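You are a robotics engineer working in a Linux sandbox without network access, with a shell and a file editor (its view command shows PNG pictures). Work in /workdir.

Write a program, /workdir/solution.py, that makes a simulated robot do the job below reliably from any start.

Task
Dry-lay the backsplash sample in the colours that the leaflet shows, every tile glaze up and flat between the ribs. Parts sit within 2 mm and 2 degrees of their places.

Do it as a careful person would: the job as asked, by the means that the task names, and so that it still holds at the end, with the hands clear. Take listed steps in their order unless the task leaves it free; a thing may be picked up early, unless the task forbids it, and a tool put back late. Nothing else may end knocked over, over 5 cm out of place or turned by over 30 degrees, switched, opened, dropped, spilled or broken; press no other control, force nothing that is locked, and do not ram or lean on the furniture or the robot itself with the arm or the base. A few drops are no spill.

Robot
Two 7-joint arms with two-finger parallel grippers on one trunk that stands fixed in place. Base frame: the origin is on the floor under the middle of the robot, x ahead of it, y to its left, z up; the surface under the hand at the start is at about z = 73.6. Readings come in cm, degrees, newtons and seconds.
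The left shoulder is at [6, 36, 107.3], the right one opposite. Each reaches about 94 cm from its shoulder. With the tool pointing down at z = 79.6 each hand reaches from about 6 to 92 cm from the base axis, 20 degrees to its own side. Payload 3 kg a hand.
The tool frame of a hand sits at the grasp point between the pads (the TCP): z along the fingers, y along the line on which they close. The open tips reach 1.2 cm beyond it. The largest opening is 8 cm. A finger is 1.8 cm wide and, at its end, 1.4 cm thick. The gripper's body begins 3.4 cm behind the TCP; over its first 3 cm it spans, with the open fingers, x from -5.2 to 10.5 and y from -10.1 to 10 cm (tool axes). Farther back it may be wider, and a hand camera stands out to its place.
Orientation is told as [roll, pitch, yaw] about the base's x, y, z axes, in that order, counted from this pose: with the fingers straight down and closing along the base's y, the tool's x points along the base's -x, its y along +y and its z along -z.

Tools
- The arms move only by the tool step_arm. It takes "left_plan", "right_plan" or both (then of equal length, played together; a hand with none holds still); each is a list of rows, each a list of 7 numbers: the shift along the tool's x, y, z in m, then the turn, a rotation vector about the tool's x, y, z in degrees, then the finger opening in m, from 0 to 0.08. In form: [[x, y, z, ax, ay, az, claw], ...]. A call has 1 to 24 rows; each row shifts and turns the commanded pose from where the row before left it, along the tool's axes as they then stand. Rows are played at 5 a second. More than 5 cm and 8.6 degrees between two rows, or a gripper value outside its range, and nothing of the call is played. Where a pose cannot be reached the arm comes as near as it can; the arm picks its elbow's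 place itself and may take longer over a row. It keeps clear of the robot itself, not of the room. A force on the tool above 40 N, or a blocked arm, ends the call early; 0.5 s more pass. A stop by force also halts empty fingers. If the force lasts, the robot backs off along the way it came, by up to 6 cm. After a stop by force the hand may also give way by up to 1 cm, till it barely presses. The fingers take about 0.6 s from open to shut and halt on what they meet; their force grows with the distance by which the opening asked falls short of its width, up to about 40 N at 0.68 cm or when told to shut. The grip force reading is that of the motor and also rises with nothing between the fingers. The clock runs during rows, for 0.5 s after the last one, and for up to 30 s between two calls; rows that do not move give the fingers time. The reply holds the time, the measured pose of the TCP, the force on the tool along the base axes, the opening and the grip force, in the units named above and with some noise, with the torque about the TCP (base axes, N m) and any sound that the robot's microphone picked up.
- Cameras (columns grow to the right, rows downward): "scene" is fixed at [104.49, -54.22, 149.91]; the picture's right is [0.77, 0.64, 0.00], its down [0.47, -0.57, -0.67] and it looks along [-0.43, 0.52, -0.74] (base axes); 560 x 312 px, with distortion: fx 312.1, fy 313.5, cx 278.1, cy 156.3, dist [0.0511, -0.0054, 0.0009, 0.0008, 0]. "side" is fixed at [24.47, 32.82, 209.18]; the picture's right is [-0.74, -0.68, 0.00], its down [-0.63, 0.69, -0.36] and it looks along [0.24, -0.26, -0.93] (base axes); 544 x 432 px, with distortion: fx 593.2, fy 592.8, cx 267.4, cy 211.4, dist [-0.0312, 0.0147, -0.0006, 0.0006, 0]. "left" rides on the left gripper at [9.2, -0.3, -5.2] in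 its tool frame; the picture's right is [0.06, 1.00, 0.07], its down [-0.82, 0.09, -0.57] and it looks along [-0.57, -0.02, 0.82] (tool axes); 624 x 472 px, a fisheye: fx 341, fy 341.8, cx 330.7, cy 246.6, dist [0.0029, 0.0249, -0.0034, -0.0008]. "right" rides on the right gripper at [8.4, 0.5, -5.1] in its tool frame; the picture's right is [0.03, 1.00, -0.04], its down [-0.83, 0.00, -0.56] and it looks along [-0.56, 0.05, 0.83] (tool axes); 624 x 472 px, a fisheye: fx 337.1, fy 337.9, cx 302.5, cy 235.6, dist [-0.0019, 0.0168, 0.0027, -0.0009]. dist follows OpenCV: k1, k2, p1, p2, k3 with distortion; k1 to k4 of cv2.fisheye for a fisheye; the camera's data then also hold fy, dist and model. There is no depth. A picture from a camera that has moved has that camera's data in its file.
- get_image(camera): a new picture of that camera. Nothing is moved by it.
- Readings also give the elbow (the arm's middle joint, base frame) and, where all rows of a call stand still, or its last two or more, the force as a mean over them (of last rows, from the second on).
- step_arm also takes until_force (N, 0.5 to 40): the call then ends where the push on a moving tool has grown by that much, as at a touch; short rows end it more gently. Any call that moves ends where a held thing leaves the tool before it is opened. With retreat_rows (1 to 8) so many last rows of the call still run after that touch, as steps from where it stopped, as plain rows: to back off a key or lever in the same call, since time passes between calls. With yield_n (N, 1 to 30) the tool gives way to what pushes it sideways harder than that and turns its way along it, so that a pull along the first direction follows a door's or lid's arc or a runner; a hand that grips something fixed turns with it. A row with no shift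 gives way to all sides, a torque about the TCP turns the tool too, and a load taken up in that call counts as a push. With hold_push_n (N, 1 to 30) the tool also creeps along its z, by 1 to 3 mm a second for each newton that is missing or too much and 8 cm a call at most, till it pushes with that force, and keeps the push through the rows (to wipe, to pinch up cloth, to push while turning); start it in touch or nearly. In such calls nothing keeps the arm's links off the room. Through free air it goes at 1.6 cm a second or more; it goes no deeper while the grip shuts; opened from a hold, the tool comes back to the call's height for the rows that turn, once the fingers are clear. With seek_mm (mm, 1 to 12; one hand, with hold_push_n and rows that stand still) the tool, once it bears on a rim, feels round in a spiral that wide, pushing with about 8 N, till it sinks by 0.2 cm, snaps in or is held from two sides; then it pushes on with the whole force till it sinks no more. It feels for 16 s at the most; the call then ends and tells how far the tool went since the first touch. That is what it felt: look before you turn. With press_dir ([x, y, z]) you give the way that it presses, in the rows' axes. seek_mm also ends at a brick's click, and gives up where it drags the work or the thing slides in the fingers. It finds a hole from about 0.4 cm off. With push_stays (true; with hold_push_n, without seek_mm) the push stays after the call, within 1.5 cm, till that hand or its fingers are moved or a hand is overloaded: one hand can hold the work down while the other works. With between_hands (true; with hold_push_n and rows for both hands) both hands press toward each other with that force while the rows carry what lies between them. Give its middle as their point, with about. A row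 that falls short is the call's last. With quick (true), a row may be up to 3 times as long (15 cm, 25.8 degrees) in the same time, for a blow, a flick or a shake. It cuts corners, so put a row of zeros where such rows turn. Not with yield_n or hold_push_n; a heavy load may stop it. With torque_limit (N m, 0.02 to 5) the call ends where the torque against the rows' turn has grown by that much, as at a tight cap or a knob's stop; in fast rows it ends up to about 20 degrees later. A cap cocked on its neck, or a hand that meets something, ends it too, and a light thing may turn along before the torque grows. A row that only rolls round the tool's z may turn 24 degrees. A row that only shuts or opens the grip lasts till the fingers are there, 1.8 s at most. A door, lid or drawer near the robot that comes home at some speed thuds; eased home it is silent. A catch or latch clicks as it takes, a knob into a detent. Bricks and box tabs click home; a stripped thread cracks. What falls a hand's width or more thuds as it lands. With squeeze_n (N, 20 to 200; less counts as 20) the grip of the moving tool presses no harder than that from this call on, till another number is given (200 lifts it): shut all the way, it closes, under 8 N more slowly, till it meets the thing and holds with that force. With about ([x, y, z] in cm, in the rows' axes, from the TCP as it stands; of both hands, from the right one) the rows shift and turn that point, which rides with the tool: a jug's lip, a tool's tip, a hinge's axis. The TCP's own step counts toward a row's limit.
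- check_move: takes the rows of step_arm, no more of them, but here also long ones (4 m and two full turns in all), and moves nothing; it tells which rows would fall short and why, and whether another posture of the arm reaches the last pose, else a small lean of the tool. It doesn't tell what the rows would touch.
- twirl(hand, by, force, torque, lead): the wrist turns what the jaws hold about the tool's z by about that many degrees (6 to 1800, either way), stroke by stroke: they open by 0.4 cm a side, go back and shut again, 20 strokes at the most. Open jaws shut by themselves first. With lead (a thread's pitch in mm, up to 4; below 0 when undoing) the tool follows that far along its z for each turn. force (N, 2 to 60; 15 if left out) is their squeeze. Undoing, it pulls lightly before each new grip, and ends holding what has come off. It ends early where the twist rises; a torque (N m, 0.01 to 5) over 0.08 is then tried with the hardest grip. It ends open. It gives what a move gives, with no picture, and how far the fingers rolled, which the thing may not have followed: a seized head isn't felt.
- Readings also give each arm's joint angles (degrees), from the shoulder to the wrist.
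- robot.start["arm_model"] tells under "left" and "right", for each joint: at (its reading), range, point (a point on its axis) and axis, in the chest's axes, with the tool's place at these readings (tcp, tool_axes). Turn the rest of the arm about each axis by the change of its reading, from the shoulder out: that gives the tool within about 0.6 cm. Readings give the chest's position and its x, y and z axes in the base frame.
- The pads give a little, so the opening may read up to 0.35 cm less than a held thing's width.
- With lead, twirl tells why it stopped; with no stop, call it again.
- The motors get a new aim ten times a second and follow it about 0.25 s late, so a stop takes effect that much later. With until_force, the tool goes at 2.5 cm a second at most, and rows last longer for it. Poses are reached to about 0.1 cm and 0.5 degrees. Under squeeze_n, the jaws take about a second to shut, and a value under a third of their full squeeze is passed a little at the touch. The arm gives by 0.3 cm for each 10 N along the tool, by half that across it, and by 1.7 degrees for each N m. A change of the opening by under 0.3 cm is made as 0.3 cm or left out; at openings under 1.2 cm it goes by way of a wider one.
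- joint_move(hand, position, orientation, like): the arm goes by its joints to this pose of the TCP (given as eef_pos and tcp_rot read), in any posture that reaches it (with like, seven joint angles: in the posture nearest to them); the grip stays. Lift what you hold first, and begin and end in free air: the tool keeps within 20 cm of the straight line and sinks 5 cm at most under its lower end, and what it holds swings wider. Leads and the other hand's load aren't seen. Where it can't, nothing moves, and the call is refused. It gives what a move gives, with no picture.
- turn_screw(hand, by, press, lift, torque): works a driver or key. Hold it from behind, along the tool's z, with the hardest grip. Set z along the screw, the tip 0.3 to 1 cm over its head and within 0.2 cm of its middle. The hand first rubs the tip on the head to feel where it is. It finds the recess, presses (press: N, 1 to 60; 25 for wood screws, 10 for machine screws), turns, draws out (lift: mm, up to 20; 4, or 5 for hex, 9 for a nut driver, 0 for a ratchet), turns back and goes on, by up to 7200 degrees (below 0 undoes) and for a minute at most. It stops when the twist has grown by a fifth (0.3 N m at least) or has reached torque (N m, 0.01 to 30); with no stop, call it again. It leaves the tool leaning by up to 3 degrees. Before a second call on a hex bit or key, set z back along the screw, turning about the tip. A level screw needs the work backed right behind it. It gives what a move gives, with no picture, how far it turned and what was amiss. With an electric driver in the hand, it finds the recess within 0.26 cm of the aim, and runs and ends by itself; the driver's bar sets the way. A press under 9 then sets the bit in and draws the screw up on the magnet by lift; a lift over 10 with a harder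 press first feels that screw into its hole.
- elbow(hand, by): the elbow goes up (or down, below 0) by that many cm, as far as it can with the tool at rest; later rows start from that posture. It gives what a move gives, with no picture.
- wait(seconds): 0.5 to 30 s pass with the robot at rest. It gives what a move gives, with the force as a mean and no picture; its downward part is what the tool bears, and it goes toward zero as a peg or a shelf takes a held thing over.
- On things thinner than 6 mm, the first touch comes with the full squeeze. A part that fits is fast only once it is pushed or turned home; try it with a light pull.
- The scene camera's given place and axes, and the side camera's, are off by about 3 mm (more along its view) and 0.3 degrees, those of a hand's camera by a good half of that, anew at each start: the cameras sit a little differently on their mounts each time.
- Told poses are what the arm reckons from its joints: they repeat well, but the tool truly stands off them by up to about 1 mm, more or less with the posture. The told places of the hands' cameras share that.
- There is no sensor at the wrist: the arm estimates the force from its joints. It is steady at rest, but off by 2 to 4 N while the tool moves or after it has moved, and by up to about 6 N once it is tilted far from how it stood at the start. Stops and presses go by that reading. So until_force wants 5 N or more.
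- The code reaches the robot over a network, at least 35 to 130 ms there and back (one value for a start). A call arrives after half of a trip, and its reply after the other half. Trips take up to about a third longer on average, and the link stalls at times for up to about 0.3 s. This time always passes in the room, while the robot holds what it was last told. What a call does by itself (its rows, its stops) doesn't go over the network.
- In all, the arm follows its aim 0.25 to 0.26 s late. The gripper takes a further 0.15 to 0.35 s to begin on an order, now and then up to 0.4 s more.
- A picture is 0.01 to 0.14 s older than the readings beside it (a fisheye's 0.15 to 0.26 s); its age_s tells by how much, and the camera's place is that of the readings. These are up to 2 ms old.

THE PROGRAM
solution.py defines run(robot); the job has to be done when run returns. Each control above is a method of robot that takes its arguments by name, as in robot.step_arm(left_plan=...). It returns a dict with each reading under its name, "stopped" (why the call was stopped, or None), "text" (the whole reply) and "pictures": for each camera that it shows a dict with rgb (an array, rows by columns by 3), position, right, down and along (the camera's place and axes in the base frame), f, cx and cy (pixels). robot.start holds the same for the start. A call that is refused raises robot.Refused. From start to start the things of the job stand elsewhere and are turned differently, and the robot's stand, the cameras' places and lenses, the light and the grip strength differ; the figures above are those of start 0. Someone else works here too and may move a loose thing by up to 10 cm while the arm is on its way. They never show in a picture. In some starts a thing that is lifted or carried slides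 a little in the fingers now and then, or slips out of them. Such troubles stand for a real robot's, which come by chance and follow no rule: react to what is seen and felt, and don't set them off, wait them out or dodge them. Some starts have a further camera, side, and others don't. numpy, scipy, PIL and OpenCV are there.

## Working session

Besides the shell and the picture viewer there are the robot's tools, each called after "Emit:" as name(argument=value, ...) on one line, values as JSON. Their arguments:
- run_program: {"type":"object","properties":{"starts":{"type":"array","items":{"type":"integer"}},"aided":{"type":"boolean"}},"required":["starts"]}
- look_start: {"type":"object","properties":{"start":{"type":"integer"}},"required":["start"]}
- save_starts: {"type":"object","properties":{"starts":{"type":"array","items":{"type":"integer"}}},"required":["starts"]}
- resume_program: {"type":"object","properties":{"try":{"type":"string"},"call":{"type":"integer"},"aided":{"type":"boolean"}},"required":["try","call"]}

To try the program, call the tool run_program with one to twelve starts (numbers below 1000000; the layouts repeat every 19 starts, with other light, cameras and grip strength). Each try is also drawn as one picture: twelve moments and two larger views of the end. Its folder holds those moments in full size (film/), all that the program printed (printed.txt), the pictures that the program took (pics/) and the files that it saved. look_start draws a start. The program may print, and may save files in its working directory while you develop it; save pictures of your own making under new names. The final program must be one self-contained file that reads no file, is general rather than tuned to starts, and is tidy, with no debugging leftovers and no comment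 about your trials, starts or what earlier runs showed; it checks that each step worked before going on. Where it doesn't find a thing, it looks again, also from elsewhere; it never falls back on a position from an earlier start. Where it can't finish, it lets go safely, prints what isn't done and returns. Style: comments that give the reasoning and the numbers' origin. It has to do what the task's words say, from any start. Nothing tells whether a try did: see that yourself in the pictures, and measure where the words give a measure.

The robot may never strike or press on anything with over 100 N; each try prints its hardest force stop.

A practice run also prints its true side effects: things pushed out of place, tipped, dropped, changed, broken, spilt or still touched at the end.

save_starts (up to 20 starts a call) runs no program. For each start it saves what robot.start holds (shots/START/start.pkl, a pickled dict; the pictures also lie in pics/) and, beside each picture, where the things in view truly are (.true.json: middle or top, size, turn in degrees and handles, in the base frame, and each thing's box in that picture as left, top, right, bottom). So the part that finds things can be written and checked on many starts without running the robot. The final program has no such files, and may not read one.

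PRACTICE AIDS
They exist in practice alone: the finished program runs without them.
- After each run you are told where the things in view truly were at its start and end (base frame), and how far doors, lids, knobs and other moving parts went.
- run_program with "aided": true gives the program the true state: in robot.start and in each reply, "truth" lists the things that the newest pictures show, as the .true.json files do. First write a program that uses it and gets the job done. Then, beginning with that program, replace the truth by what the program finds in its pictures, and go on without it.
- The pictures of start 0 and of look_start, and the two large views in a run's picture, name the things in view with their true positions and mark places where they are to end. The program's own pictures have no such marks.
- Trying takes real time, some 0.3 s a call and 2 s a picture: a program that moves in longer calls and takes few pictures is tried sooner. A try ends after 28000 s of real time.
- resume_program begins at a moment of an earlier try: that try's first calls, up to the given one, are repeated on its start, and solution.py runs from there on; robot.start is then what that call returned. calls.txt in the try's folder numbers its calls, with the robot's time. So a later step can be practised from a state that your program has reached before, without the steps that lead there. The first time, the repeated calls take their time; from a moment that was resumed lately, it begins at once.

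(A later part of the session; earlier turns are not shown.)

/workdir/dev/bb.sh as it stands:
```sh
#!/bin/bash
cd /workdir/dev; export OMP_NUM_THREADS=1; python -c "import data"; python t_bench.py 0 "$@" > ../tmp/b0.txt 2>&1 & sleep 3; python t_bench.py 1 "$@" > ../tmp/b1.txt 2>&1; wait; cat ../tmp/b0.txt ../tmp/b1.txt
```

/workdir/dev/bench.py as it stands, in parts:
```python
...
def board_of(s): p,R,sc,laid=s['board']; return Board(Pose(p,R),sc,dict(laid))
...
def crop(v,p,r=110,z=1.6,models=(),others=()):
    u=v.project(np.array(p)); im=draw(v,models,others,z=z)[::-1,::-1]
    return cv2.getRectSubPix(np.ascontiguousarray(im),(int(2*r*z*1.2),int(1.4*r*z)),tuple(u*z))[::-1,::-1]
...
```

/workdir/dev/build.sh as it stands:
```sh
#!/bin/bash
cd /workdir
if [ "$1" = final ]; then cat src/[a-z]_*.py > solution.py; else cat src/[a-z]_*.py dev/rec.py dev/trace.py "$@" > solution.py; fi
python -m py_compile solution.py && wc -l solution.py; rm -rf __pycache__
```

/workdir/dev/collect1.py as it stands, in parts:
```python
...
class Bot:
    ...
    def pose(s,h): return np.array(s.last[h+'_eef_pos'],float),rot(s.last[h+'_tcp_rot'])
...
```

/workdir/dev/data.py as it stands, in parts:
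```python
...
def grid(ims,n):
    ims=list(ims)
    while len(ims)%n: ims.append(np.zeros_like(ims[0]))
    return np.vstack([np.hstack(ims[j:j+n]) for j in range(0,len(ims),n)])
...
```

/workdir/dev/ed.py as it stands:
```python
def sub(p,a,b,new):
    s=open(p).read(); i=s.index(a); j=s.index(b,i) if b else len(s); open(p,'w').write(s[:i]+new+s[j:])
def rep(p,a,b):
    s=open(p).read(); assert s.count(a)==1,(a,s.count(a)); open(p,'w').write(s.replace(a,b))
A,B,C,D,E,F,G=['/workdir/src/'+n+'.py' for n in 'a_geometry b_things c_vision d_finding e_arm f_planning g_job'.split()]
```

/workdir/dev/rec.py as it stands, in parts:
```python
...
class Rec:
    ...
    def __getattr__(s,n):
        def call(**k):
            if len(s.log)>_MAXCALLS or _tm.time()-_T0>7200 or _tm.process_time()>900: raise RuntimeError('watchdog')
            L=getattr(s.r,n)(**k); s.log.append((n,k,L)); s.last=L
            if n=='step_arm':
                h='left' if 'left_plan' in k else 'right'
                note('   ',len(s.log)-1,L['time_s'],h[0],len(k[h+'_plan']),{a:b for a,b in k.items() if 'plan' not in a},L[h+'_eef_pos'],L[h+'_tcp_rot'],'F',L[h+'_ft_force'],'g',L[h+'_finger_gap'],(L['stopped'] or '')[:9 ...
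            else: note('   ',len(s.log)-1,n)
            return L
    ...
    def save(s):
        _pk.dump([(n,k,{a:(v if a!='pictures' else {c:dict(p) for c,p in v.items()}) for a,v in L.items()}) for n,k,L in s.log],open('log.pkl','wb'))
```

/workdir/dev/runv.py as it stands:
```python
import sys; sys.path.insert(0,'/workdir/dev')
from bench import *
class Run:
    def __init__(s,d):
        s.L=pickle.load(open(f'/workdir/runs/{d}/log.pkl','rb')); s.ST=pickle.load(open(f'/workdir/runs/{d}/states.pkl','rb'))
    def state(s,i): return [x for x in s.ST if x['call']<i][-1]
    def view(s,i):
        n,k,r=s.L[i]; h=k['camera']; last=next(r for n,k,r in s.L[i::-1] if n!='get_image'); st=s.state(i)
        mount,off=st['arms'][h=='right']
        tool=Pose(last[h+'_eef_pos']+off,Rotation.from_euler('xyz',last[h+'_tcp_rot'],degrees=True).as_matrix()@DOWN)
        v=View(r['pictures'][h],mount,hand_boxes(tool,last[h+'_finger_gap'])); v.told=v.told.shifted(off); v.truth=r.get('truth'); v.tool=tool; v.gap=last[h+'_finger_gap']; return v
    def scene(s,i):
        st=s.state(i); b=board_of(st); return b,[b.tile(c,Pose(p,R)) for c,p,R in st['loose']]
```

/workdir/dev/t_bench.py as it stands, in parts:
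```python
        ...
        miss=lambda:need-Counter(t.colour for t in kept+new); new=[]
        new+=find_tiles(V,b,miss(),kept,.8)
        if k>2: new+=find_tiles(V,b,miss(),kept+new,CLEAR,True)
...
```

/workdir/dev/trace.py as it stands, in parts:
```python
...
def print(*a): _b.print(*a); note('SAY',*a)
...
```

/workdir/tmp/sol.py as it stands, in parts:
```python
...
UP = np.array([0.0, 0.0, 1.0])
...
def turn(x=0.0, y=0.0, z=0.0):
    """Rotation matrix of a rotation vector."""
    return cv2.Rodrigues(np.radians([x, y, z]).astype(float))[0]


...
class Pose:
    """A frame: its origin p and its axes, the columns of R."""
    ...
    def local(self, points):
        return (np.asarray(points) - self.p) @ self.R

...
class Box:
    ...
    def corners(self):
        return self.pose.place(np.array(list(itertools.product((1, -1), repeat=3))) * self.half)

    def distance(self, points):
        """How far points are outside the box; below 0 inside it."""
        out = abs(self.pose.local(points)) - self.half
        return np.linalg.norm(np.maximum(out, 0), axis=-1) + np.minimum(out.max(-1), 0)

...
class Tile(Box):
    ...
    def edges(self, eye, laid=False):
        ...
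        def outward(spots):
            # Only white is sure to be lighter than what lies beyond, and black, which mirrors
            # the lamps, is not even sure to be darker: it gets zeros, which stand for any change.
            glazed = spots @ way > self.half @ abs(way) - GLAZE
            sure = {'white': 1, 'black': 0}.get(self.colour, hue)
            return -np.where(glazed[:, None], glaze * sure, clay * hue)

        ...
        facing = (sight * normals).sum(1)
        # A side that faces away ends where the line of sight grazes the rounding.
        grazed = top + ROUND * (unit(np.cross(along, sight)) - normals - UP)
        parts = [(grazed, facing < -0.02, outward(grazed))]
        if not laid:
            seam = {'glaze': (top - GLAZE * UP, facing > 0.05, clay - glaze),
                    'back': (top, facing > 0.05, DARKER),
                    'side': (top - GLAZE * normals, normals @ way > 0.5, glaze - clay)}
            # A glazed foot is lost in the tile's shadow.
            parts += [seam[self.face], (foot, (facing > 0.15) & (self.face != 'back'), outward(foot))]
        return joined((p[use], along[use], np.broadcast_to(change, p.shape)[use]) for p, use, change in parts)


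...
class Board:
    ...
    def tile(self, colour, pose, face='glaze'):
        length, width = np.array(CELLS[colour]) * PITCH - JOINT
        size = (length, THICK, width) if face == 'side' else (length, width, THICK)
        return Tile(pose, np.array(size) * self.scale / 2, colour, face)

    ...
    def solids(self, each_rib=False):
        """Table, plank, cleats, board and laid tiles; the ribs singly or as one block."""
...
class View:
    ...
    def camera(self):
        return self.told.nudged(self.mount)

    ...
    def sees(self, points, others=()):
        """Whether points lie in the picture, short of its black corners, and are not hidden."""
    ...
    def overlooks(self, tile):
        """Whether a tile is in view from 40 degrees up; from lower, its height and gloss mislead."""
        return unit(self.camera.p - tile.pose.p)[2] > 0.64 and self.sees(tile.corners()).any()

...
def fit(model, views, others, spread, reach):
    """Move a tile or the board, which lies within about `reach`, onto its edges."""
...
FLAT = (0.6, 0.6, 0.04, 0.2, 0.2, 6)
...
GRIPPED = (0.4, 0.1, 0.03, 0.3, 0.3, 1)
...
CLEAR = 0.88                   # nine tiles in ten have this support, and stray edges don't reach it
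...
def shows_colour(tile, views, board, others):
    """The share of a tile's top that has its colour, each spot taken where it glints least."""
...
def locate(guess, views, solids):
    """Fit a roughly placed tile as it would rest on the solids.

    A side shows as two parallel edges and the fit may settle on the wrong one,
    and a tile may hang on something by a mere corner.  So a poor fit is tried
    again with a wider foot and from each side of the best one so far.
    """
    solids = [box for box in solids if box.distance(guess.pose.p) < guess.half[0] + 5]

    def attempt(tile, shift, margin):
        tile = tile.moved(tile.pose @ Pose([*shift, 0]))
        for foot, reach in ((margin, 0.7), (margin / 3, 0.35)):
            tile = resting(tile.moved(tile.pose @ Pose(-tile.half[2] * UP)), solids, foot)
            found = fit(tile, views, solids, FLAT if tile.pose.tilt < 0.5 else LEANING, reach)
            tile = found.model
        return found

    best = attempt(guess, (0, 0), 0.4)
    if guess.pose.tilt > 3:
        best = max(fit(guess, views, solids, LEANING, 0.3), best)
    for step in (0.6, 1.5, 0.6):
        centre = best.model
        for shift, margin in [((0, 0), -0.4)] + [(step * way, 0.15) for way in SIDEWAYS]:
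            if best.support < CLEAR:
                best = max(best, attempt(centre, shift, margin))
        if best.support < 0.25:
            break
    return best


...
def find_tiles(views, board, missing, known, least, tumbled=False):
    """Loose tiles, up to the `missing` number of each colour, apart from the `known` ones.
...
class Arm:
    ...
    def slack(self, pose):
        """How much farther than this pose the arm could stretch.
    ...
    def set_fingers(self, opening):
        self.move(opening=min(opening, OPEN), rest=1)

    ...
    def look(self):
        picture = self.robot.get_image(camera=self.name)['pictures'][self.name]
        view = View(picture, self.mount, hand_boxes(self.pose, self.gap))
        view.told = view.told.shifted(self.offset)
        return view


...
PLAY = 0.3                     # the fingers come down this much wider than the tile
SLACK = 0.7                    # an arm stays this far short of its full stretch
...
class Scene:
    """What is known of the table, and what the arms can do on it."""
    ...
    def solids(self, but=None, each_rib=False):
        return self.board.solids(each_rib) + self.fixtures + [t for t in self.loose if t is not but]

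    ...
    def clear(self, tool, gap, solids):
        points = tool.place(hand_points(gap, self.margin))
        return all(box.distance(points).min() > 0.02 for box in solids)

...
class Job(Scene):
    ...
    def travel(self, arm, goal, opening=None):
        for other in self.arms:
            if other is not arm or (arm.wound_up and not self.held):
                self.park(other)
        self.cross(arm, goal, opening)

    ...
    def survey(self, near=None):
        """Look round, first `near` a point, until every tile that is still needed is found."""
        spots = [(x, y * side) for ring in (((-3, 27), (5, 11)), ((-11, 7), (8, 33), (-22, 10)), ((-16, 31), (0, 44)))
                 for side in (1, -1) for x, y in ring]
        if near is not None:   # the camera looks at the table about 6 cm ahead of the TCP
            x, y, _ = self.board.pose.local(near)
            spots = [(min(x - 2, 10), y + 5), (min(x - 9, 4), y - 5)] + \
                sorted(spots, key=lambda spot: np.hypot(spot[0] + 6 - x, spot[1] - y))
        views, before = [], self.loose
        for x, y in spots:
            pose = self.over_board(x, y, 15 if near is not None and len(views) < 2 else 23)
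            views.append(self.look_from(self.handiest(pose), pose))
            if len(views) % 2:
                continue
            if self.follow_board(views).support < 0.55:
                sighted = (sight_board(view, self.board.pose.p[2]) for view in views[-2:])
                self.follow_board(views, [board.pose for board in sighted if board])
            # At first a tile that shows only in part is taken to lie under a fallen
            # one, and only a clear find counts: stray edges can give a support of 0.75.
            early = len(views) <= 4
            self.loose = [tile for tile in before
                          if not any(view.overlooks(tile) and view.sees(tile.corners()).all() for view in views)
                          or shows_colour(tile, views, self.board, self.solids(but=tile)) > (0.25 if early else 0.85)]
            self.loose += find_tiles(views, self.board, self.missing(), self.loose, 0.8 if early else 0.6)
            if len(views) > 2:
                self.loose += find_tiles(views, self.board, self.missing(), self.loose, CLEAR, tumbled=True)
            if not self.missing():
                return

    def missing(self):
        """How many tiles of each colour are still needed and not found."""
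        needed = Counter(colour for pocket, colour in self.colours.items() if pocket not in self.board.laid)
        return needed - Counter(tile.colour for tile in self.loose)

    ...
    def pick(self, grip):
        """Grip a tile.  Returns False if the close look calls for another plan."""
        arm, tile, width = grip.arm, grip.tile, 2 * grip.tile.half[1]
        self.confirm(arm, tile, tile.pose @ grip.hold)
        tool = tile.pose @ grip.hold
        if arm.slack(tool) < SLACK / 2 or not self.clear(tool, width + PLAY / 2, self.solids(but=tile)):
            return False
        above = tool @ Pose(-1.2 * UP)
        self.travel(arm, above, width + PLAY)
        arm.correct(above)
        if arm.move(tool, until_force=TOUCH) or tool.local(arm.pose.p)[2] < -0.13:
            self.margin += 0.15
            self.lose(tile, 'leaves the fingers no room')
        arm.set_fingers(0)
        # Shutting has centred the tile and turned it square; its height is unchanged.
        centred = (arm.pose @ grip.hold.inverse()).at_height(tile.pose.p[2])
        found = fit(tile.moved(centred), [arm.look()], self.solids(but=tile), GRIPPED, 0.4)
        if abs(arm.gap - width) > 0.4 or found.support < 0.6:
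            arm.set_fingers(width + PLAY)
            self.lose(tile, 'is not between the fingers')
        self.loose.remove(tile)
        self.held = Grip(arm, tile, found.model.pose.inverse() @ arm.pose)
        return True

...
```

```bash
cd /workdir/dev; python - <<'E'
from ed import *
rep(D,"""    again with a wider foot and from each side of the best one so far.
""","""    again with a wider foot and from each side of the best one so far, provided
    that there is a second view to tell a higher tile from a nearer one.
""")
rep(D,"""            tile = found.model
        return found
""","""            tile = found.model
        # Tiles seldom lean, but a leaning model fits stray edges more easily: it is marked down.
        return replace(found, support=found.support - tile.pose.tilt / 400)
""")
rep(D,"    for step in (0.6, 1.5, 0.6):","    for step in (0.6, 1.5, 0.6) if len(views) > 1 else ():")
rep(G,"""        tool = tile.pose @ grip.hold
        if arm.slack(tool) < SLACK / 2 or not self.clear(tool, width + PLAY / 2, self.solids(but=tile)):
            return False
        above = tool @ Pose(-1.2 * UP)
        self.travel(arm, above, width + PLAY)
""","""        tool, solids = tile.pose @ grip.hold, self.solids(but=tile)
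        if arm.slack(tool) < SLACK / 2 or not self.clear(tool, width + PLAY / 2, solids):
            return False
        # With room to spare, the fingers give the tile half of it.
        opening = width + (3 * PLAY if self.clear(tool, width + 5 * PLAY, solids) else PLAY)
        above = tool @ Pose(-1.2 * UP)
        self.travel(arm, above, opening)
""")
rep(G,"[arm.look()], self.solids(but=tile), GRIPPED, 0.4)","[arm.look()], solids, GRIPPED, 0.4)")
rep(G,"""            arm.set_fingers(width + PLAY)
""","""            arm.set_fingers(opening)
""")
sub(G,"            # At first a tile that shows only in part","    def missing(self):",'''            # At first, a tile that shows only in part is taken to lie under a fallen one.
            enough = 0.25 if len(views) <= 4 else 0.85
            self.loose = [tile for tile in before
                          if not any(view.overlooks(tile) and view.sees(tile.corners()).all() for view in views)
                          or shows_colour(tile, views, self.board, self.solids(but=tile)) > enough]
            # The likelier finds come first; stray edges can give a support of 0.75.
            for looks, least, tumbled in ((2, 0.8, False), (4, CLEAR, True), (10, 0.65, False)):
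                if len(views) >= looks:
                    self.loose += find_tiles(views, self.board, self.missing(), self.loose, least, tumbled)
            if not self.missing():
                return

''')
E
./bb.sh
```

```text
010_start14_0069 4 black back err 0.08 tilt 0/180 sup 0.95 yaw 91/-89
010_start14_1051 FALSE black side [ 15.19 -12.25  -0.11] t0
010_start14_1051 4 MISSED green oblong tile [ 1.97 -0.73  1.55] 165.0 17 [1, 1, 1, 1]
010_start17_0465 2 blue glaze err 0.15 tilt 3/0 sup 0.98 yaw -13/168
017_start6_0596 2 green glaze err 0.21 tilt 25/22 sup 0.89 yaw 4/-177
017_start6_0840 4 red back err 0.07 tilt 0/180 sup 1.00 yaw 93/-87
57 of 60 time 208 [0.84 0.89 0.97]
009_start1_0162 2 black glaze err 0.16 tilt 21/24 sup 0.91 yaw 92/-86
010_start0_0076 4 black side err 0.06 tilt 0/90 sup 0.99 yaw -94/-94
010_start14_0546 FALSE black side [ 15.15 -12.29  -0.11] t0
010_start14_0988 FALSE black side [ 15.12 -12.22  -0.11] t0
011_start14_0166 4 black back err 0.11 tilt 0/180 sup 0.98 yaw 91/-89
011_start14_0342 2 green glaze err 0.14 tilt 9/12 sup 0.86 yaw 144/-37
015_start2_0215 2 MISSED yellow square tile [  0.69 -32.91   0.07] 99.0 18 [1, 1]
017_start5_0104 4 black side err 0.12 tilt 0/90 sup 0.99 yaw -113/-113
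017_start5_0230 4 black back err 0.17 tilt 0/180 sup 1.00 yaw 72/-108
017_start6_0206 2 black side err 0.07 tilt 0/90 sup 1.00 yaw -88/-88
017_start6_0301 2 MISSED yellow square tile [ 0.73 19.53  0.24] 103.0 25 [1, 1]
56 of 60 time 217 [0.84 0.91 0.98]
```

```bash
cd /workdir/dev; python - <<'E'
from ed import *
rep(G,"stray edges can give a support of 0.75.","stray edges can give a support of 0.7.")
rep(G,"((2, 0.8, False), (4, CLEAR, True), (10, 0.65, False))","((2, 0.75, False), (4, CLEAR, True), (10, 0.6, False))")
E
sed -i 's/miss(),kept,.8)/miss(),kept,.75)/' t_bench.py; ./bb.sh
```

```text
010_start14_0069 4 black back err 0.08 tilt 0/180 sup 0.95 yaw 91/-89
010_start14_1051 FALSE black side [ 15.19 -12.25  -0.11] t0
010_start17_0465 2 blue glaze err 0.15 tilt 3/0 sup 0.98 yaw -13/168
017_start6_0596 2 green glaze err 0.21 tilt 25/22 sup 0.89 yaw 4/-177
017_start6_0840 4 red back err 0.07 tilt 0/180 sup 1.00 yaw 93/-87
58 of 60 time 214 [0.81 0.89 0.96]
009_start1_0162 2 black glaze err 0.16 tilt 21/24 sup 0.91 yaw 92/-86
010_start0_0076 4 black side err 0.06 tilt 0/90 sup 0.99 yaw -94/-94
010_start14_0546 FALSE black side [ 15.15 -12.29  -0.11] t0
010_start14_0988 FALSE black side [ 15.12 -12.22  -0.11] t0
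011_start14_0166 4 black back err 0.11 tilt 0/180 sup 0.98 yaw 91/-89
011_start14_0342 2 green glaze err 0.14 tilt 9/12 sup 0.86 yaw 144/-37
017_start5_0104 4 black side err 0.12 tilt 0/90 sup 0.99 yaw -113/-113
017_start5_0230 4 black back err 0.17 tilt 0/180 sup 1.00 yaw 72/-108
017_start6_0206 2 black side err 0.07 tilt 0/90 sup 1.00 yaw -88/-88
58 of 60 time 217 [0.81 0.88 0.98]
```

```bash
cd /workdir/dev; cat > t_survey.py <<'E'
"""Replays recorded surveys (first ones, or long ones) through Job.survey."""
from runv import *
import time
class End(Exception): pass
mode=sys.argv[1]
for d in [os.path.basename(os.path.dirname(f)) for a in sys.argv[2:] for f in sorted(glob.glob(f'/workdir/runs/{a}*/log.pkl'))]:
    if not os.path.exists(f'/workdir/runs/{d}/states.pkl'): continue
    R=Run(d); k=0
    for s,e in zip(R.ST,R.ST[1:]):
        if s['tag']!='survey': continue
        idx=[i for i in range(s['call']+1,e['call']+1) if R.L[i][0]=='get_image']
        if (mode=='first')!=(not s['more']) or (mode=='long' and (len(idx)<10 or k>=2)): continue
        k+=1
        j=Job.__new__(Job); Scene.__init__(j,[]); j.board=board_of(s); j.colours=s['colours']; j.loose=[j.board.tile(c,Pose(p,Rm)) for c,p,Rm in s['loose']]
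        j.fixtures=[Box(Pose(p,Rm),h) for p,Rm,h in s['fixtures']]
        V=[]
        def look(a,p):
            if len(V)==len(idx): raise End
            V.append(R.view(idx[len(V)])); return V[-1]
        j.look_from=look; j.handiest=lambda p:None; t0=time.time()
        try: j.survey(*s['more'])
        except End: pass
        T=[q for v in V for q in v.truth]
        err=[min([np.linalg.norm(t.pose.p-q['centre']) for q in T if t.colour in q['name']]+[99]) for t in j.loose]
        print(d,s['call'],'views',len(V),'of',len(idx),'missing',dict(j.missing()),'max err %.2f'%max(err+[0]),'%.0fs'%(time.time()-t0),[(t.colour,t.face,j.board.pose.local(t.pose.p),round(t.pose.tilt),round(x,2)) for t,x in zip(j.loose,err) if x>.4 or t.face!='glaze'],flush=True)
    del R
E
export OMP_NUM_THREADS=1; python t_survey.py first 009 01 > ../tmp/s0.txt 2>&1 & sleep 3; timeout 560 python t_survey.py long 017 > ../tmp/s1.txt 2>&1; wait; cat ../tmp/s0.txt ../tmp/s1.txt
```

```text
009_start1 41 views 4 of 4 missing {} max err 0.19 8s []
009_start3 45 views 4 of 4 missing {} max err 0.21 8s []
010_start0 43 views 4 of 4 missing {'yellow': 1} max err 0.18 15s []
010_start10 40 views 4 of 4 missing {} max err 0.11 5s []
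010_start14 38 views 4 of 4 missing {} max err 0.16 9s []
010_start17 40 views 4 of 4 missing {} max err 0.16 6s []
011_start14 51 views 4 of 14 missing {} max err 0.15 15s [('black', 'back', array([ 15.9 , -12.68,  -0.64]), 0, np.float64(0.09))]
012_start0 44 views 4 of 6 missing {} max err 0.17 15s [('black', 'side', array([14.43, 14.48, -0.09]), 0, np.float64(0.05))]
015_start13 47 views 4 of 4 missing {} max err 0.21 7s []
015_start16 49 views 4 of 4 missing {} max err 0.17 8s []
015_start2 49 views 4 of 4 missing {} max err 0.17 8s []
015_start4 45 views 6 of 6 missing {'yellow': 1} max err 0.13 23s []
017_start15 45 views 4 of 4 missing {} max err 0.15 13s []
017_start5 47 views 4 of 4 missing {} max err 0.16 10s []
017_start6 50 views 4 of 4 missing {} max err 0.16 9s []
017_start7 47 views 4 of 4 missing {} max err 0.20 6s []
017_start15 257 views 2 of 14 missing {} max err 0.13 1s []
017_start5 230 views 4 of 16 missing {} max err 0.17 9s [('black', 'back', array([2.25, 9.48, 1.14]), 0, np.float64(0.17))]
017_start5 282 views 4 of 16 missing {} max err 0.16 11s [('black', 'back', array([2.29, 9.46, 1.07]), 0, np.float64(0.16))]
017_start6 216 views 4 of 10 missing {} max err 0.16 8s [('black', 'side', array([13.48,  1.78, -0.1 ]), 0, np.float64(0.13))]
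017_start6 892 views 4 of 10 missing {} max err 0.11 13s [('red', 'back', array([-14.74,  -0.86,  -1.66]), 0, np.float64(0.11))]
017_start7 327 views 10 of 10 missing {} max err 0.20 53s []
```

```bash
cd /workdir/dev; cat > v4.py <<'E'
from runv import *
ims=[]
for d,c in(('010_start0','yellow'),('015_start4','yellow')):
    R=Run(d); s,e=R.ST[:2]; V=[R.view(i) for i in range(s['call']+1,e['call']+1) if R.L[i][0]=='get_image']; b=board_of(s)
    q=[q for v in V for q in v.truth if c in q['name'] and 'tile' in q['name']][0]; t=b.tile(c,Pose(q['centre'],turn(z=q['yaw'])))
    others=[b.tile(k,Pose(p,Rm)) for k,p,Rm in e['loose'] if k!=c]; sol=b.solids(True)+others
    V2=sorted([v for v in V if v.sees(t.corners()).any()],key=lambda v:t.distance(v.camera.p))[:3]
    f=fit(t,[v for v in V2 if v.overlooks(t)],sol,FLAT,.3); print(d,b.pose.local(t.pose.p),f.support,f.count,[v.overlooks(t) for v in V2],shows_colour(f.model,V,b,others))
    ims+=[crop(v,t.pose.p,r=50,z=4,models=[f.model],others=sol) for v in (V2*3)[:3]]; del R
save('a.png',grid(ims,3))
E
python v4.py
```

```text
010_start0 [ 0.59 36.39 -0.72] 0.5853262776350852 46 [np.True_, np.True_] 0.90625
015_start4 [ -0.49 -33.99  -0.6 ] 0.75 55 [np.True_, np.True_, np.False_] 1.0
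```

View /workdir/tmp/a.png

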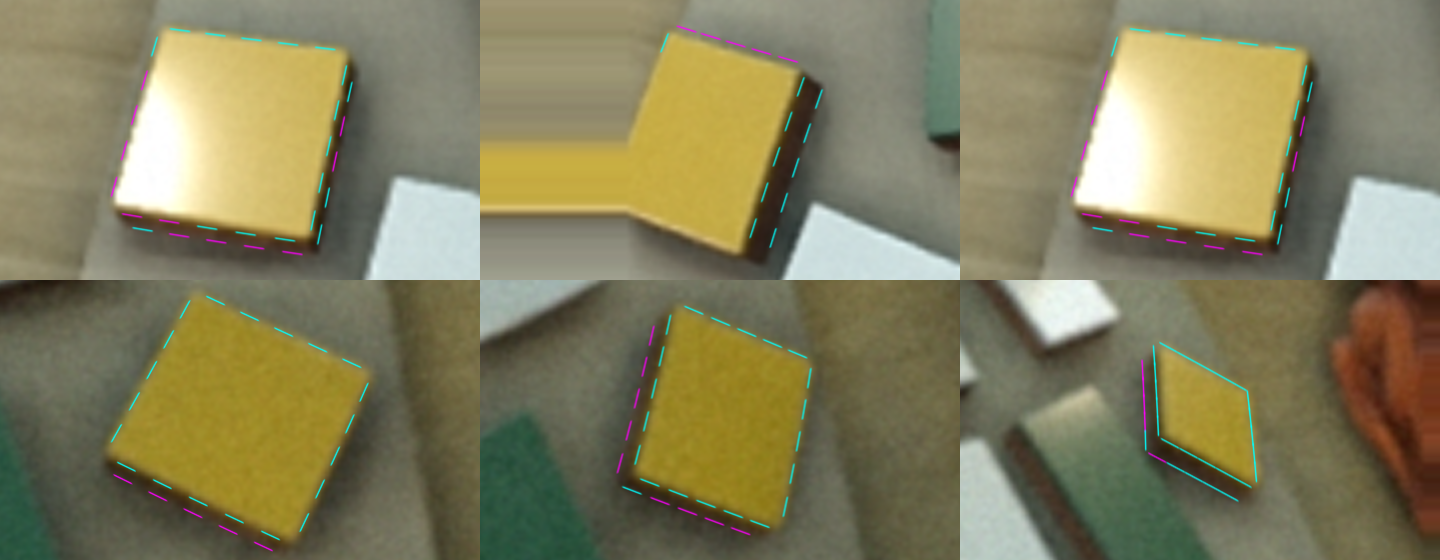

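```bash
cd /workdir/dev; python - <<'E'
from ed import *
rep(B,"""            # A glazed foot is lost in the tile's shadow.
            parts += [seam[self.face], (foot, (facing > 0.15) & (self.face != 'back'), outward(foot))]""",
"""            # A foot shows once the side is 5 pixels high, but a glazed one is lost in the shadow.
            apart = (facing > np.linalg.norm(eye) / 55) & (self.face != 'back')
            parts += [seam[self.face], (foot, apart, outward(foot))]""")
rep(G,"(10, 0.6, False)","(6, 0.6, False)")
E
./bb.sh; export OMP_NUM_THREADS=1; python t_survey.py first 009 01 > ../tmp/s0.txt 2>&1 & sleep 3; python t_close.py | grep locate; timeout 300 python t_survey.py long 017 > ../tmp/s1.txt 2>&1; wait; cat ../tmp/s0.txt ../tmp/s1.txt
```

```text
010_start14_0069 4 black back err 0.08 tilt 0/180 sup 0.95 yaw 91/-89
010_start14_1051 4 MISSED green oblong tile [ 1.97 -0.73  1.55] 165.0 17 [1, 1, 1, 1]
010_start17_0465 2 blue glaze err 0.15 tilt 3/0 sup 0.98 yaw -13/168
017_start6_0596 2 green glaze err 0.23 tilt 25/22 sup 0.86 yaw 4/-177
017_start6_0840 4 red back err 0.07 tilt 0/180 sup 1.00 yaw 93/-87
57 of 60 time 168 [0.85 0.92 0.98]
009_start1_0162 2 black glaze err 0.25 tilt 12/24 sup 0.79 yaw 94/-86
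010_start0_0076 4 black side err 0.26 tilt 0/90 sup 1.00 yaw 86/-94
010_start14_0988 4 green glaze err 0.04 tilt 11/14 sup 0.84 yaw 163/163
011_start14_0166 4 black back err 0.11 tilt 0/180 sup 0.98 yaw 91/-89
011_start14_0342 2 green glaze err 0.14 tilt 8/12 sup 0.96 yaw 144/-37
017_start5_0104 4 black side err 0.11 tilt 0/90 sup 0.99 yaw -113/-113
017_start5_0230 4 black back err 0.17 tilt 0/180 sup 1.00 yaw 72/-108
017_start6_0206 2 black side err 0.07 tilt 0/90 sup 1.00 yaw -88/-88
56 of 60 time 172 [0.79 0.9  0.99]
locate black  n118 xy 0.69 0.43 mm max 1.9  yaw 0.66 max 5.8  sup [0.44 0.86 0.95 1.  ] 010_start17:210 017_start6:76
locate red    n 45 xy 0.68 0.72 mm max 2.1  yaw 0.49 max 2.6  sup [0.33 0.95 1.   1.  ] 017_start6:923 011_start14:563
locate green  n 72 xy 0.44 0.45 mm max 1.7  yaw 0.27 max 0.8  sup [0.   0.94 1.   1.  ] 010_start10:839 010_start10:837
locate white  n 78 xy 0.60 0.44 mm max 4.8  yaw 0.29 max 0.8  sup [0.82 0.94 1.   1.  ] 015_start2:569 010_start14:1119
locate yellow n 20 xy 0.41 0.44 mm max 1.3  yaw 0.30 max 0.7  sup [0.71 0.76 0.9  0.98] 015_start4:184 012_start0:169
locate blue   n 18 xy 0.53 0.64 mm max 1.4  yaw 0.26 max 0.6  sup [0.9  0.94 1.   1.  ] 017_start6:527 009_start1:391
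009_start1 41 views 4 of 4 missing {} max err 0.20 9s []
009_start3 45 views 4 of 4 missing {} max err 0.21 5s []
010_start0 43 views 4 of 4 missing {'yellow': 1} max err 0.19 8s []
010_start10 40 views 4 of 4 missing {} max err 0.14 7s []
010_start14 38 views 4 of 4 missing {} max err 0.17 7s []
010_start17 40 views 4 of 4 missing {} max err 0.16 7s []
011_start14 51 views 4 of 14 missing {} max err 0.15 9s [('black', 'back', array([ 15.9 , -12.68,  -0.64]), 0, np.float64(0.09))]
012_start0 44 views 4 of 6 missing {} max err 0.39 11s [('black', 'side', array([14.13, 14.48, -0.09]), 0, np.float64(0.3))]
015_start13 47 views 4 of 4 missing {} max err 0.25 7s []
015_start16 49 views 4 of 4 missing {} max err 0.17 8s []
015_start2 49 views 4 of 4 missing {} max err 0.21 8s []
015_start4 45 views 4 of 6 missing {} max err 0.14 6s []
017_start15 45 views 4 of 4 missing {} max err 0.16 9s []
017_start5 47 views 4 of 4 missing {} max err 0.18 8s []
017_start6 50 views 4 of 4 missing {} max err 0.18 7s []
017_start7 47 views 4 of 4 missing {} max err 0.24 4s []
017_start15 257 views 2 of 14 missing {} max err 0.13 1s []
017_start5 230 views 4 of 16 missing {} max err 0.17 8s [('black', 'back', array([2.25, 9.48, 1.14]), 0, np.float64(0.17))]
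017_start5 282 views 4 of 16 missing {} max err 0.17 11s [('black', 'back', array([2.29, 9.46, 1.07]), 0, np.float64(0.16))]
017_start6 216 views 10 of 10 missing {} max err 0.31 61s [('black', 'side', array([13.07,  1.74, -0.09]), 0, np.float64(0.31))]
017_start6 892 views 4 of 10 missing {} max err 0.11 13s [('red', 'back', array([-14.74,  -0.86,  -1.66]), 0, np.float64(0.11))]
017_start7 327 views 10 of 10 missing {} max err 0.20 67s []
```

```bash
cd /workdir/dev; python - <<'E'
from ed import *
rep(B,"""            # A foot shows once the side is 5 pixels high, but a glazed one is lost in the shadow.
            apart = (facing > np.linalg.norm(eye) / 55) & (self.face != 'back')
            parts += [seam[self.face], (foot, apart, outward(foot))]""",
"""            # A glazed foot is lost in the tile's shadow.
            parts += [seam[self.face], (foot, (facing > 0.15) & (self.face != 'back'), outward(foot))]""")
E
sed -i 's/process_time()>900/process_time()>1500/' rec.py; ./build.sh dev/stress.py
```

```text
1700 solution.py
```

Emit:
run_program(starts=[5,6,7,15], aided=true)

```text
start 5: the program ran to its end; ended at 1433 s after 823 calls; force stops 0; side effects: none; picture: runs/018_start5/film.png
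truly, at the start (base frame, cm): black border tile middle [79.4, -14.2, 75.3], turned 108.0 degrees; black border tile middle [79.6, -2.2, 75.3], turned -127.0 degrees; black border tile middle [79.8, 12.6, 75.3], turned -106.0 degrees; green oblong tile middle [73.6, 19.6, 75.3], turned 174.0 degrees; white oblong tile middle [69.8, -26.3, 75.3], turned 176.0 degrees; yellow square tile middle [59.8, -34.2, 75.3], turned -173.0 degrees; white oblong tile middle [56.8, -25.8, 75.3], turned -178.0 degrees; green oblong tile middle [61.3, 22.2, 75.3], turned -9.0 degrees; white oblong tile middle [60.6, 30.2, 75.3], turned -18.0 degrees; green oblong tile middle [69.5, -19.5, 75.3], turned -9.0 degrees; blue square tile middle [68.8, 35.6, 75.3], turned 113.0 degrees; green oblong tile middle [73.7, 29.1, 75.3], turned -178.0 degrees; white oblong tile middle [56.3, -19.3, 75.3], turned -180.0 degrees; red border tile middle [77.7, -30.4, 75.3], turned 92.0 degrees; red border tile middle [81.9, 29.4, 75.3], turned 78.0 degrees; ribbed backer board middle [63.8, 0.9, 75.5], turned -95.0 degrees
truly, at the end (base frame, cm): black border tile middle [73.3, 10.0, 76.5], turned 85.0 degrees; black border tile middle [72.4, 0.1, 76.5], turned -95.0 degrees; black border tile middle [71.6, -9.8, 76.5], turned 85.0 degrees; green oblong tile middle [60.2, -11.2, 76.5], turned 175.0 degrees; white oblong tile middle [67.9, -9.5, 76.5], turned -95.0 degrees; yellow square tile middle [64.5, 8.3, 76.5], turned -95.0 degrees; white oblong tile middle [58.4, -3.6, 76.5], turned -95.0 degrees; green oblong tile middle [69.2, 5.4, 76.5], turned -95.0 degrees; white oblong tile middle [67.3, 13.0, 76.5], turned -5.0 degrees; green oblong tile middle [66.1, -1.8, 76.5], turned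 -5.0 degrees; blue square tile middle [63.1, -6.5, 76.5], turned -5.0 degrees; green oblong tile middle [59.7, 11.2, 76.5], turned 85.0 degrees; white oblong tile middle [61.5, 3.6, 76.5], turned 175.0 degrees; red border tile middle [54.4, -5.8, 76.5], turned 85.0 degrees; red border tile middle [55.7, 9.0, 76.5], turned 85.0 degrees; orange crew t-shirt middle [58.1, -55.6, 77.9], its own corners (two of the hem, then the upper outer ends) [[48.7, -55.5, 73.9], [59.2, -53.9, 73.7], [48.9, -67.7, 74.8], [51.7, -49.0, 73.7]], the middle of its top edge [68.8, -59.7, 74.0], 12% lying open
Tile 1 (black): INJECTED DROP.
Tile 2 (black): INJECTED DROP.
Tile 3 (black): INJECTED DROP.
Tile 4 (yellow): INJECTED DROP.
Tile 5 (green): INJECTED DROP.
Tile 6 (white): INJECTED DROP.
Tile 7 (green): INJECTED DROP.
Tile 8 (white): INJECTED DROP.
Tile 9 (blue): INJECTED DROP.
Tile 10 (green): INJECTED DROP.
Tile 11 (white): INJECTED DROP.
Tile 12 (green): INJECTED DROP.
Tile 13 (white): INJECTED DROP.
Tile 14 (red): INJECTED DROP.
Tile 15 (red): INJECTED DROP.
All tiles are laid and checked.

start 6: the program ran to its end; ended at 1384 s after 837 calls; force stops 0; side effects: none; picture: runs/018_start6/film.png
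truly, at the start (base frame, cm): black border tile middle [79.6, -9.5, 75.7], turned 138.0 degrees; black border tile middle [79.2, -0.7, 75.7], turned -62.0 degrees; black border tile middle [77.5, 16.1, 75.7], turned 63.0 degrees; green oblong tile middle [67.5, 21.3, 75.7], turned -167.0 degrees; white oblong tile middle [67.4, 28.1, 75.7], turned 10.0 degrees; yellow square tile middle [58.7, 34.7, 75.7], turned 149.0 degrees; white oblong tile middle [59.6, -27.1, 75.7], turned -171.0 degrees; green oblong tile middle [54.8, 20.5, 75.7], turned -166.0 degrees; white oblong tile middle [72.3, -26.5, 75.7], turned 166.0 degrees; green oblong tile middle [58.1, -18.9, 75.7], turned -178.0 degrees; blue square tile middle [66.4, -32.9, 75.7], turned -125.0 degrees; green oblong tile middle [54.2, 27.5, 75.7], turned 179.0 degrees; white oblong tile middle [70.9, -19.4, 75.7], turned 3.0 degrees; red border tile middle [81.2, -25.7, 75.7], turned 88.0 degrees; red border tile middle [76.1, 30.8, 75.7], turned -79.0 degrees; ribbed backer board middle [62.6, 0.6, 76.0], turned -87.0 degrees
truly, at the end (base frame, cm): black border tile middle [71.2, 1.1, 76.9], turned -87.0 degrees; black border tile middle [71.8, -8.6, 76.9], turned -87.0 degrees; black border tile middle [70.6, 10.8, 76.9], turned 94.0 degrees; green oblong tile middle [67.2, 5.8, 76.9], turned 93.0 degrees; white oblong tile middle [64.3, 12.9, 76.9], turned 4.0 degrees; yellow square tile middle [62.2, 7.9, 76.9], turned 94.0 degrees; white oblong tile middle [68.0, -8.9, 76.9], turned -86.0 degrees; green oblong tile middle [57.2, 10.1, 76.9], turned 93.0 degrees; white oblong tile middle [58.0, -4.6, 76.9], turned -86.0 degrees; green oblong tile middle [60.9, -11.7, 76.9], turned -177.0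 degrees; blue square tile middle [63.0, -6.8, 76.9], turned -177.0 degrees; green oblong tile middle [65.2, -1.7, 76.9], turned -177.0 degrees; white oblong tile middle [60.0, 2.9, 76.9], turned 4.0 degrees; red border tile middle [54.5, -7.3, 76.9], turned 94.0 degrees; red border tile middle [53.7, 7.4, 76.9], turned -87.0 degrees; orange crew t-shirt middle [65.2, -56.1, 78.4], its own corners (two of the hem, then the upper outer ends) [[55.9, -57.4, 74.3], [66.1, -54.2, 74.2], [57.9, -69.4, 75.2], [57.9, -50.6, 74.1]], the middle of its top edge [76.3, -58.6, 74.5], 12% lying open
Tile 1 (black): INJECTED DROP.
Tile 2 (black): INJECTED DROP.
Tile 3 (black): INJECTED DROP.
Tile 4 (yellow): INJECTED DROP.
Tile 4 (yellow): the tile slipped out of the fingers.
Tile 5 (green): INJECTED DROP.
Tile 6 (white): INJECTED DROP.
Tile 7 (green): INJECTED DROP.
Tile 7 (green): the tile slipped out of the fingers.
Tile 8 (white): INJECTED DROP.
Tile 9 (blue): INJECTED DROP.
Tile 10 (green): INJECTED DROP.
Tile 11 (white): INJECTED DROP.
Tile 12 (green): INJECTED DROP.
Tile 13 (white): INJECTED DROP.
Tile 14 (red): the tile slipped out of the fingers.
Tile 15 (red): INJECTED DROP.
All tiles are laid and checked.

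start 7: the program ran to its end; ended at 1292 s after 772 calls; force stops 0; side effects: none; picture: runs/018_start7/film.png
truly, at the start (base frame, cm): black border tile middle [79.7, -13.3, 76.5], turned -134.0 degrees; black border tile middle [78.9, -2.7, 76.5], turned 87.0 degrees; black border tile middle [81.4, 13.0, 76.5], turned 118.0 degrees; green oblong tile middle [56.6, -26.6, 76.5], turned 9.0 degrees; white oblong tile middle [68.0, -27.7, 76.5], turned 166.0 degrees; yellow square tile middle [69.2, 34.6, 76.5], turned 55.0 degrees; white oblong tile middle [76.0, 25.1, 76.5], turned -17.0 degrees; green oblong tile middle [61.1, 21.7, 76.5], turned -8.0 degrees; white oblong tile middle [72.5, 19.5, 76.5], turned 165.0 degrees; green oblong tile middle [71.6, -19.9, 76.5], turned 165.0 degrees; blue square tile middle [61.7, -33.4, 76.5], turned -47.0 degrees; green oblong tile middle [60.9, 29.8, 76.5], turned 171.0 degrees; white oblong tile middle [58.4, -18.7, 76.5], turned -174.0 degrees; red border tile middle [77.5, -29.0, 76.5], turned 50.0 degrees; red border tile middle [84.0, 25.0, 76.5], turned 87.0 degrees; ribbed backer board middle [64.9, 0.5, 76.7], turned -95.0 degrees
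truly, at the end (base frame, cm): black border tile middle [72.5, -10.0, 77.7], turned -95.0 degrees; black border tile middle [73.4, -0.4, 77.7], turned 85.0 degrees; black border tile middle [74.3, 9.4, 77.7], turned 85.0 degrees; green oblong tile middle [61.3, -11.4, 77.7], turned -5.0 degrees; white oblong tile middle [68.9, -9.7, 77.7], turned -95.0 degrees; yellow square tile middle [65.6, 7.8, 77.7], turned 85.0 degrees; white oblong tile middle [59.6, -3.9, 77.7], turned -95.0 degrees; green oblong tile middle [70.2, 4.8, 77.7], turned -95.0 degrees; white oblong tile middle [62.7, 3.1, 77.7], turned 175.0 degrees; green oblong tile middle [67.1, -2.1, 77.7], turned 175.0 degrees; blue square tile middle [64.2, -6.8, 77.7], turned -5.0 degrees; green oblong tile middle [61.0, 10.6, 77.7], turned 85.0 degrees; white oblong tile middle [68.4, 12.4, 77.7], turned 175.0 degrees; red border tile middle [57.1, 8.5, 77.7], turned 85.0 degrees; red border tile middle [55.8, -6.0, 77.7], turned 85.0 degrees; orange crew t-shirt middle [58.9, -56.0, 79.2], its own corners (two of the hem, then the upper outer ends) [[49.5, -55.9, 75.1], [60.0, -54.2, 75.0], [49.7, -68.0, 76.0], [52.6, -49.4, 74.9]], the middle of its top edge [69.5, -60.1, 75.3], 12% lying open
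Tile 1 (black): INJECTED DROP.
Tile 2 (black): INJECTED DROP.
Tile 3 (black): INJECTED DROP.
Tile 4 (yellow): INJECTED DROP.
Tile 5 (green): INJECTED DROP.
Tile 6 (white): INJECTED DROP.
Tile 7 (green): INJECTED DROP.
Tile 8 (white): INJECTED DROP.
Tile 9 (blue): INJECTED DROP.
Tile 10 (green): INJECTED DROP.
Tile 11 (white): INJECTED DROP.
Tile 12 (green): INJECTED DROP.
Tile 13 (white): INJECTED DROP.
Tile 14 (red): INJECTED DROP.
Tile 15 (red): INJECTED DROP.
All tiles are laid and checked.

start 15: the program ran to its end; ended at 1492 s after 881 calls; force stops 0; side effects: none; picture: runs/018_start15/film.png
truly, at the start (base frame, cm): black border tile middle [83.7, -14.1, 76.0], turned -80.0 degrees; black border tile middle [84.7, -0.1, 76.0], turned -120.0 degrees; black border tile middle [83.4, 10.3, 76.0], turned 129.0 degrees; green oblong tile middle [62.8, 23.9, 76.0], turned 175.0 degrees; white oblong tile middle [76.2, -30.1, 76.0], turned -163.0 degrees; yellow square tile middle [69.0, 31.2, 76.0], turned -59.0 degrees; white oblong tile middle [62.4, 17.2, 76.0], turned 1.0 degrees; green oblong tile middle [62.5, -25.0, 76.0], turned -1.0 degrees; white oblong tile middle [74.3, -22.3, 76.0], turned 177.0 degrees; green oblong tile middle [74.4, 23.2, 76.0], turned 172.0 degrees; blue square tile middle [69.8, -37.2, 76.0], turned -150.0 degrees; green oblong tile middle [63.4, -31.6, 76.0], turned 8.0 degrees; white oblong tile middle [73.5, 17.0, 76.0], turned 171.0 degrees; red border tile middle [84.6, -32.6, 76.0], turned -92.0 degrees; red border tile middle [85.4, 22.3, 76.0], turned 87.0 degrees; ribbed backer board middle [68.4, -3.0, 76.3], turned -89.0 degrees
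truly, at the end (base frame, cm): black border tile middle [76.8, 7.0, 77.2], turned -89.0 degrees; black border tile middle [77.2, -12.5, 77.2], turned 91.0 degrees; black border tile middle [77.0, -2.8, 77.2], turned 92.0 degrees; green oblong tile middle [63.4, 6.7, 77.2], turned 91.0 degrees; white oblong tile middle [63.7, -7.9, 77.2], turned -89.0 degrees; yellow square tile middle [68.3, 4.4, 77.2], turned -179.0 degrees; white oblong tile middle [66.0, -0.6, 77.2], turned 1.0 degrees; green oblong tile middle [71.0, -5.3, 77.2], turned 1.0 degrees; white oblong tile middle [73.5, -12.5, 77.2], turned -88.0 degrees; green oblong tile middle [73.2, 2.1, 77.2], turned 91.0 degrees; blue square tile middle [68.6, -10.2, 77.2], turned -179.0 degrees; green oblong tile middle [66.3, -15.1, 77.2], turned 1.0 degrees; white oblong tile middle [70.6, 9.3, 77.2], turned -179.0 degrees; red border tile middle [59.8, 4.2, 77.2], turned -89.0 degrees; red border tile middle [60.1, -10.4, 77.2], turned 91.0 degrees; orange crew t-shirt middle [69.0, -59.7, 78.7], its own corners (two of the hem, then the upper outer ends) [[59.7, -60.7, 74.6], [70.0, -57.9, 74.5], [61.3, -72.8, 75.5], [62.0, -53.9, 74.4]], the middle of its top edge [80.1, -62.6, 74.8], 12% lying open
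Tile 1 (black): INJECTED DROP.
Tile 2 (black): INJECTED DROP.
Tile 3 (black): INJECTED DROP.
Tile 3 (black): the black tile is not between the fingers.
Tile 4 (yellow): INJECTED DROP.
Tile 5 (green): INJECTED DROP.
Tile 5 (green): the green tile is not between the fingers.
Tile 6 (white): INJECTED DROP.
Tile 7 (green): INJECTED DROP.
Tile 8 (white): INJECTED DROP.
Tile 9 (blue): INJECTED DROP.
Tile 10 (green): INJECTED DROP.
Tile 11 (white): INJECTED DROP.
Tile 12 (green): INJECTED DROP.
Tile 13 (white): INJECTED DROP.
Tile 14 (red): INJECTED DROP.
Tile 15 (red): INJECTED DROP.
All tiles are laid and checked.
```

```bash
cd /workdir; grep -B14 -A6 'not between' runs/018_start15/detail.txt | cut -c1-170; grep real runs/018*/detail.txt
```

```text
 plan fetch right blaBACK [53.3  -4.85 74.93] y75 t0 hold [0.   0.   1.48] 0 slack 23.0
    203 381.7 r 14 {} [53.31, -4.78, 81.25] [-0.5, -0.1, 75.3] F [0.1, -2.2, 1.2] g 8.0 
    204 get_image
  locate black 0.5 0.5 -0.2 0.0 -0.0 -0.0 sup 1.00 n 28 [53.27 -4.79 74.91] 75.2
    205 384.1 r 5 {} [53.28, -4.69, 80.75] [-0.5, -0.1, 75.3] F [-0.2, -1.3, 0.9] g 3.0 
    206 386.4 r 3 {'until_force': 9} [53.26, -4.73, 77.32] [-0.5, -0.2, 75.3] F [-1.1, -0.7, 1.0] g 3.0 
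    207 387.4 r 2 {} [53.3, -4.78, 77.62] [0.2, 0.0, 75.3] F [-0.8, -1.6, -1.0] g 3.0 
    208 388.4 r 2 {} [53.31, -4.76, 77.5] [0.2, 0.0, 74.8] F [-0.3, -1.7, -0.5] g 3.0 
    209 389.4 r 2 {} [53.2, -4.76, 77.62] [-0.2, 0.3, 75.3] F [0.2, -0.6, -1.1] g 3.0 
    210 390.9 r 3 {'until_force': 6} [53.25, -4.77, 76.36] [-0.2, 0.3, 75.3] F [-1.3, -1.9, 0.2] g 3.0 
    211 392.2 r 1 {} [53.25, -4.77, 76.37] [-0.2, 0.3, 75.3] F [-1.3, -1.9, 0.3] g 0.0 
    212 get_image
  fit pick black 0.0 0.0 0.0 0.0 0.0 0.0 sup 0.00 n 11 sd [4. 1. 1.]
    213 393.5 r 1 {} [53.25, -4.77, 76.37] [-0.2, 0.3, 75.3] F [-1.3, -1.9, 0.2] g 3.0 
SAY Tile 3 (black): the black tile is not between the fingers.
 survey [53.25 -4.79 76.41]
    214 394.5 r 2 {} [53.16, -4.72, 81.05] [-0.3, 0.2, 75.3] F [-1.8, -0.1, -2.6] g 3.0 
    215 398.7 r 14 {} [51.05, 0.24, 91.66] [-0.1, -0.2, 1.5] F [-0.5, -1.7, -1.5] g 8.0 
    216 get_image
    217 401.0 r 8 {} [44.26, -9.96, 91.6] [-0.1, -0.2, 1.5] F [-0.1, -0.7, -0.3] g 8.0 
    218 get_image
--
 plan fetch left gre [71.63  2.53 78.09] y100 t17 hold [ 0.15 -0.    1.57] 7 slack 2.0
    344 641.3 l 17 {} [72.08, 2.68, 84.71] [-17.0, -3.6, -79.0] F [-1.8, -1.6, -0.9] g 8.0 
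    345 get_image
  locate green 0.0 0.3 -0.3 -0.4 -0.1 -0.0 sup 0.80 n 37 [71.6   2.52 78.07] 99.8
    346 643.3 l 6 {} [73.15, 6.93, 85.84] [-17.0, -3.6, -79.0] F [-0.5, -0.9, -0.2] g 8.0 
    347 get_image
  locate green -0.1 0.3 -0.5 -0.5 -0.1 -0.1 sup 0.77 n 74 [71.59  2.52 78.05] 99.8
    348 646.7 l 6 {} [72.3, 2.81, 84.38] [-16.1, -3.5, -79.0] F [0.9, -1.7, -2.1] g 4.9 
    349 649.1 l 3 {'until_force': 9} [72.35, 2.78, 80.78] [-16.2, -3.5, -79.0] F [-0.9, -2.1, 0.2] g 4.9 
    350 650.6 l 3 {'until_force': 6} [72.02, 2.7, 79.6] [-16.1, -3.5, -79.0] F [-1.4, -1.0, -0.2] g 4.9 
    351 652.3 l 1 {} [71.99, 2.67, 79.6] [-16.1, -3.5, -79.0] F [-0.8, -1.5, -0.2] g 4.5 
    352 get_image
  fit pick green -0.7 -0.1 0.0 0.0 0.0 0.1 sup 0.60 n 29 sd [0.26 0.24 0.41]
    353 653.7 l 1 {} [72.0, 2.68, 79.6] [-16.1, -3.5, -79.0] F [-1.3, -0.1, -0.5] g 4.9 
SAY Tile 5 (green): the green tile is not between the fingers.
 survey [72.    2.68 79.6 ]
    354 654.7 l 1 {} [71.98, 2.64, 82.62] [-16.1, -3.5, -79.0] F [-1.3, -1.5, -0.4] g 4.9 
    355 659.1 l 17 {} [69.84, 7.68, 91.7] [-0.2, 0.0, 1.5] F [0.1, -0.8, -0.8] g 8.0 
    356 get_image
    357 661.4 l 8 {} [63.09, -2.49, 91.65] [-0.2, 0.0, 1.5] F [-1.0, -1.9, -1.2] g 8.0 
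    358 get_image
runs/018_start15/detail.txt:real 1572.7892673015594 cpu 62.996655769
runs/018_start5/detail.txt:real 1518.489270210266 cpu 53.458787675
runs/018_start6/detail.txt:real 1470.931530714035 cpu 40.517759263
runs/018_start7/detail.txt:real 1378.7423360347748 cpu 35.233031225
```

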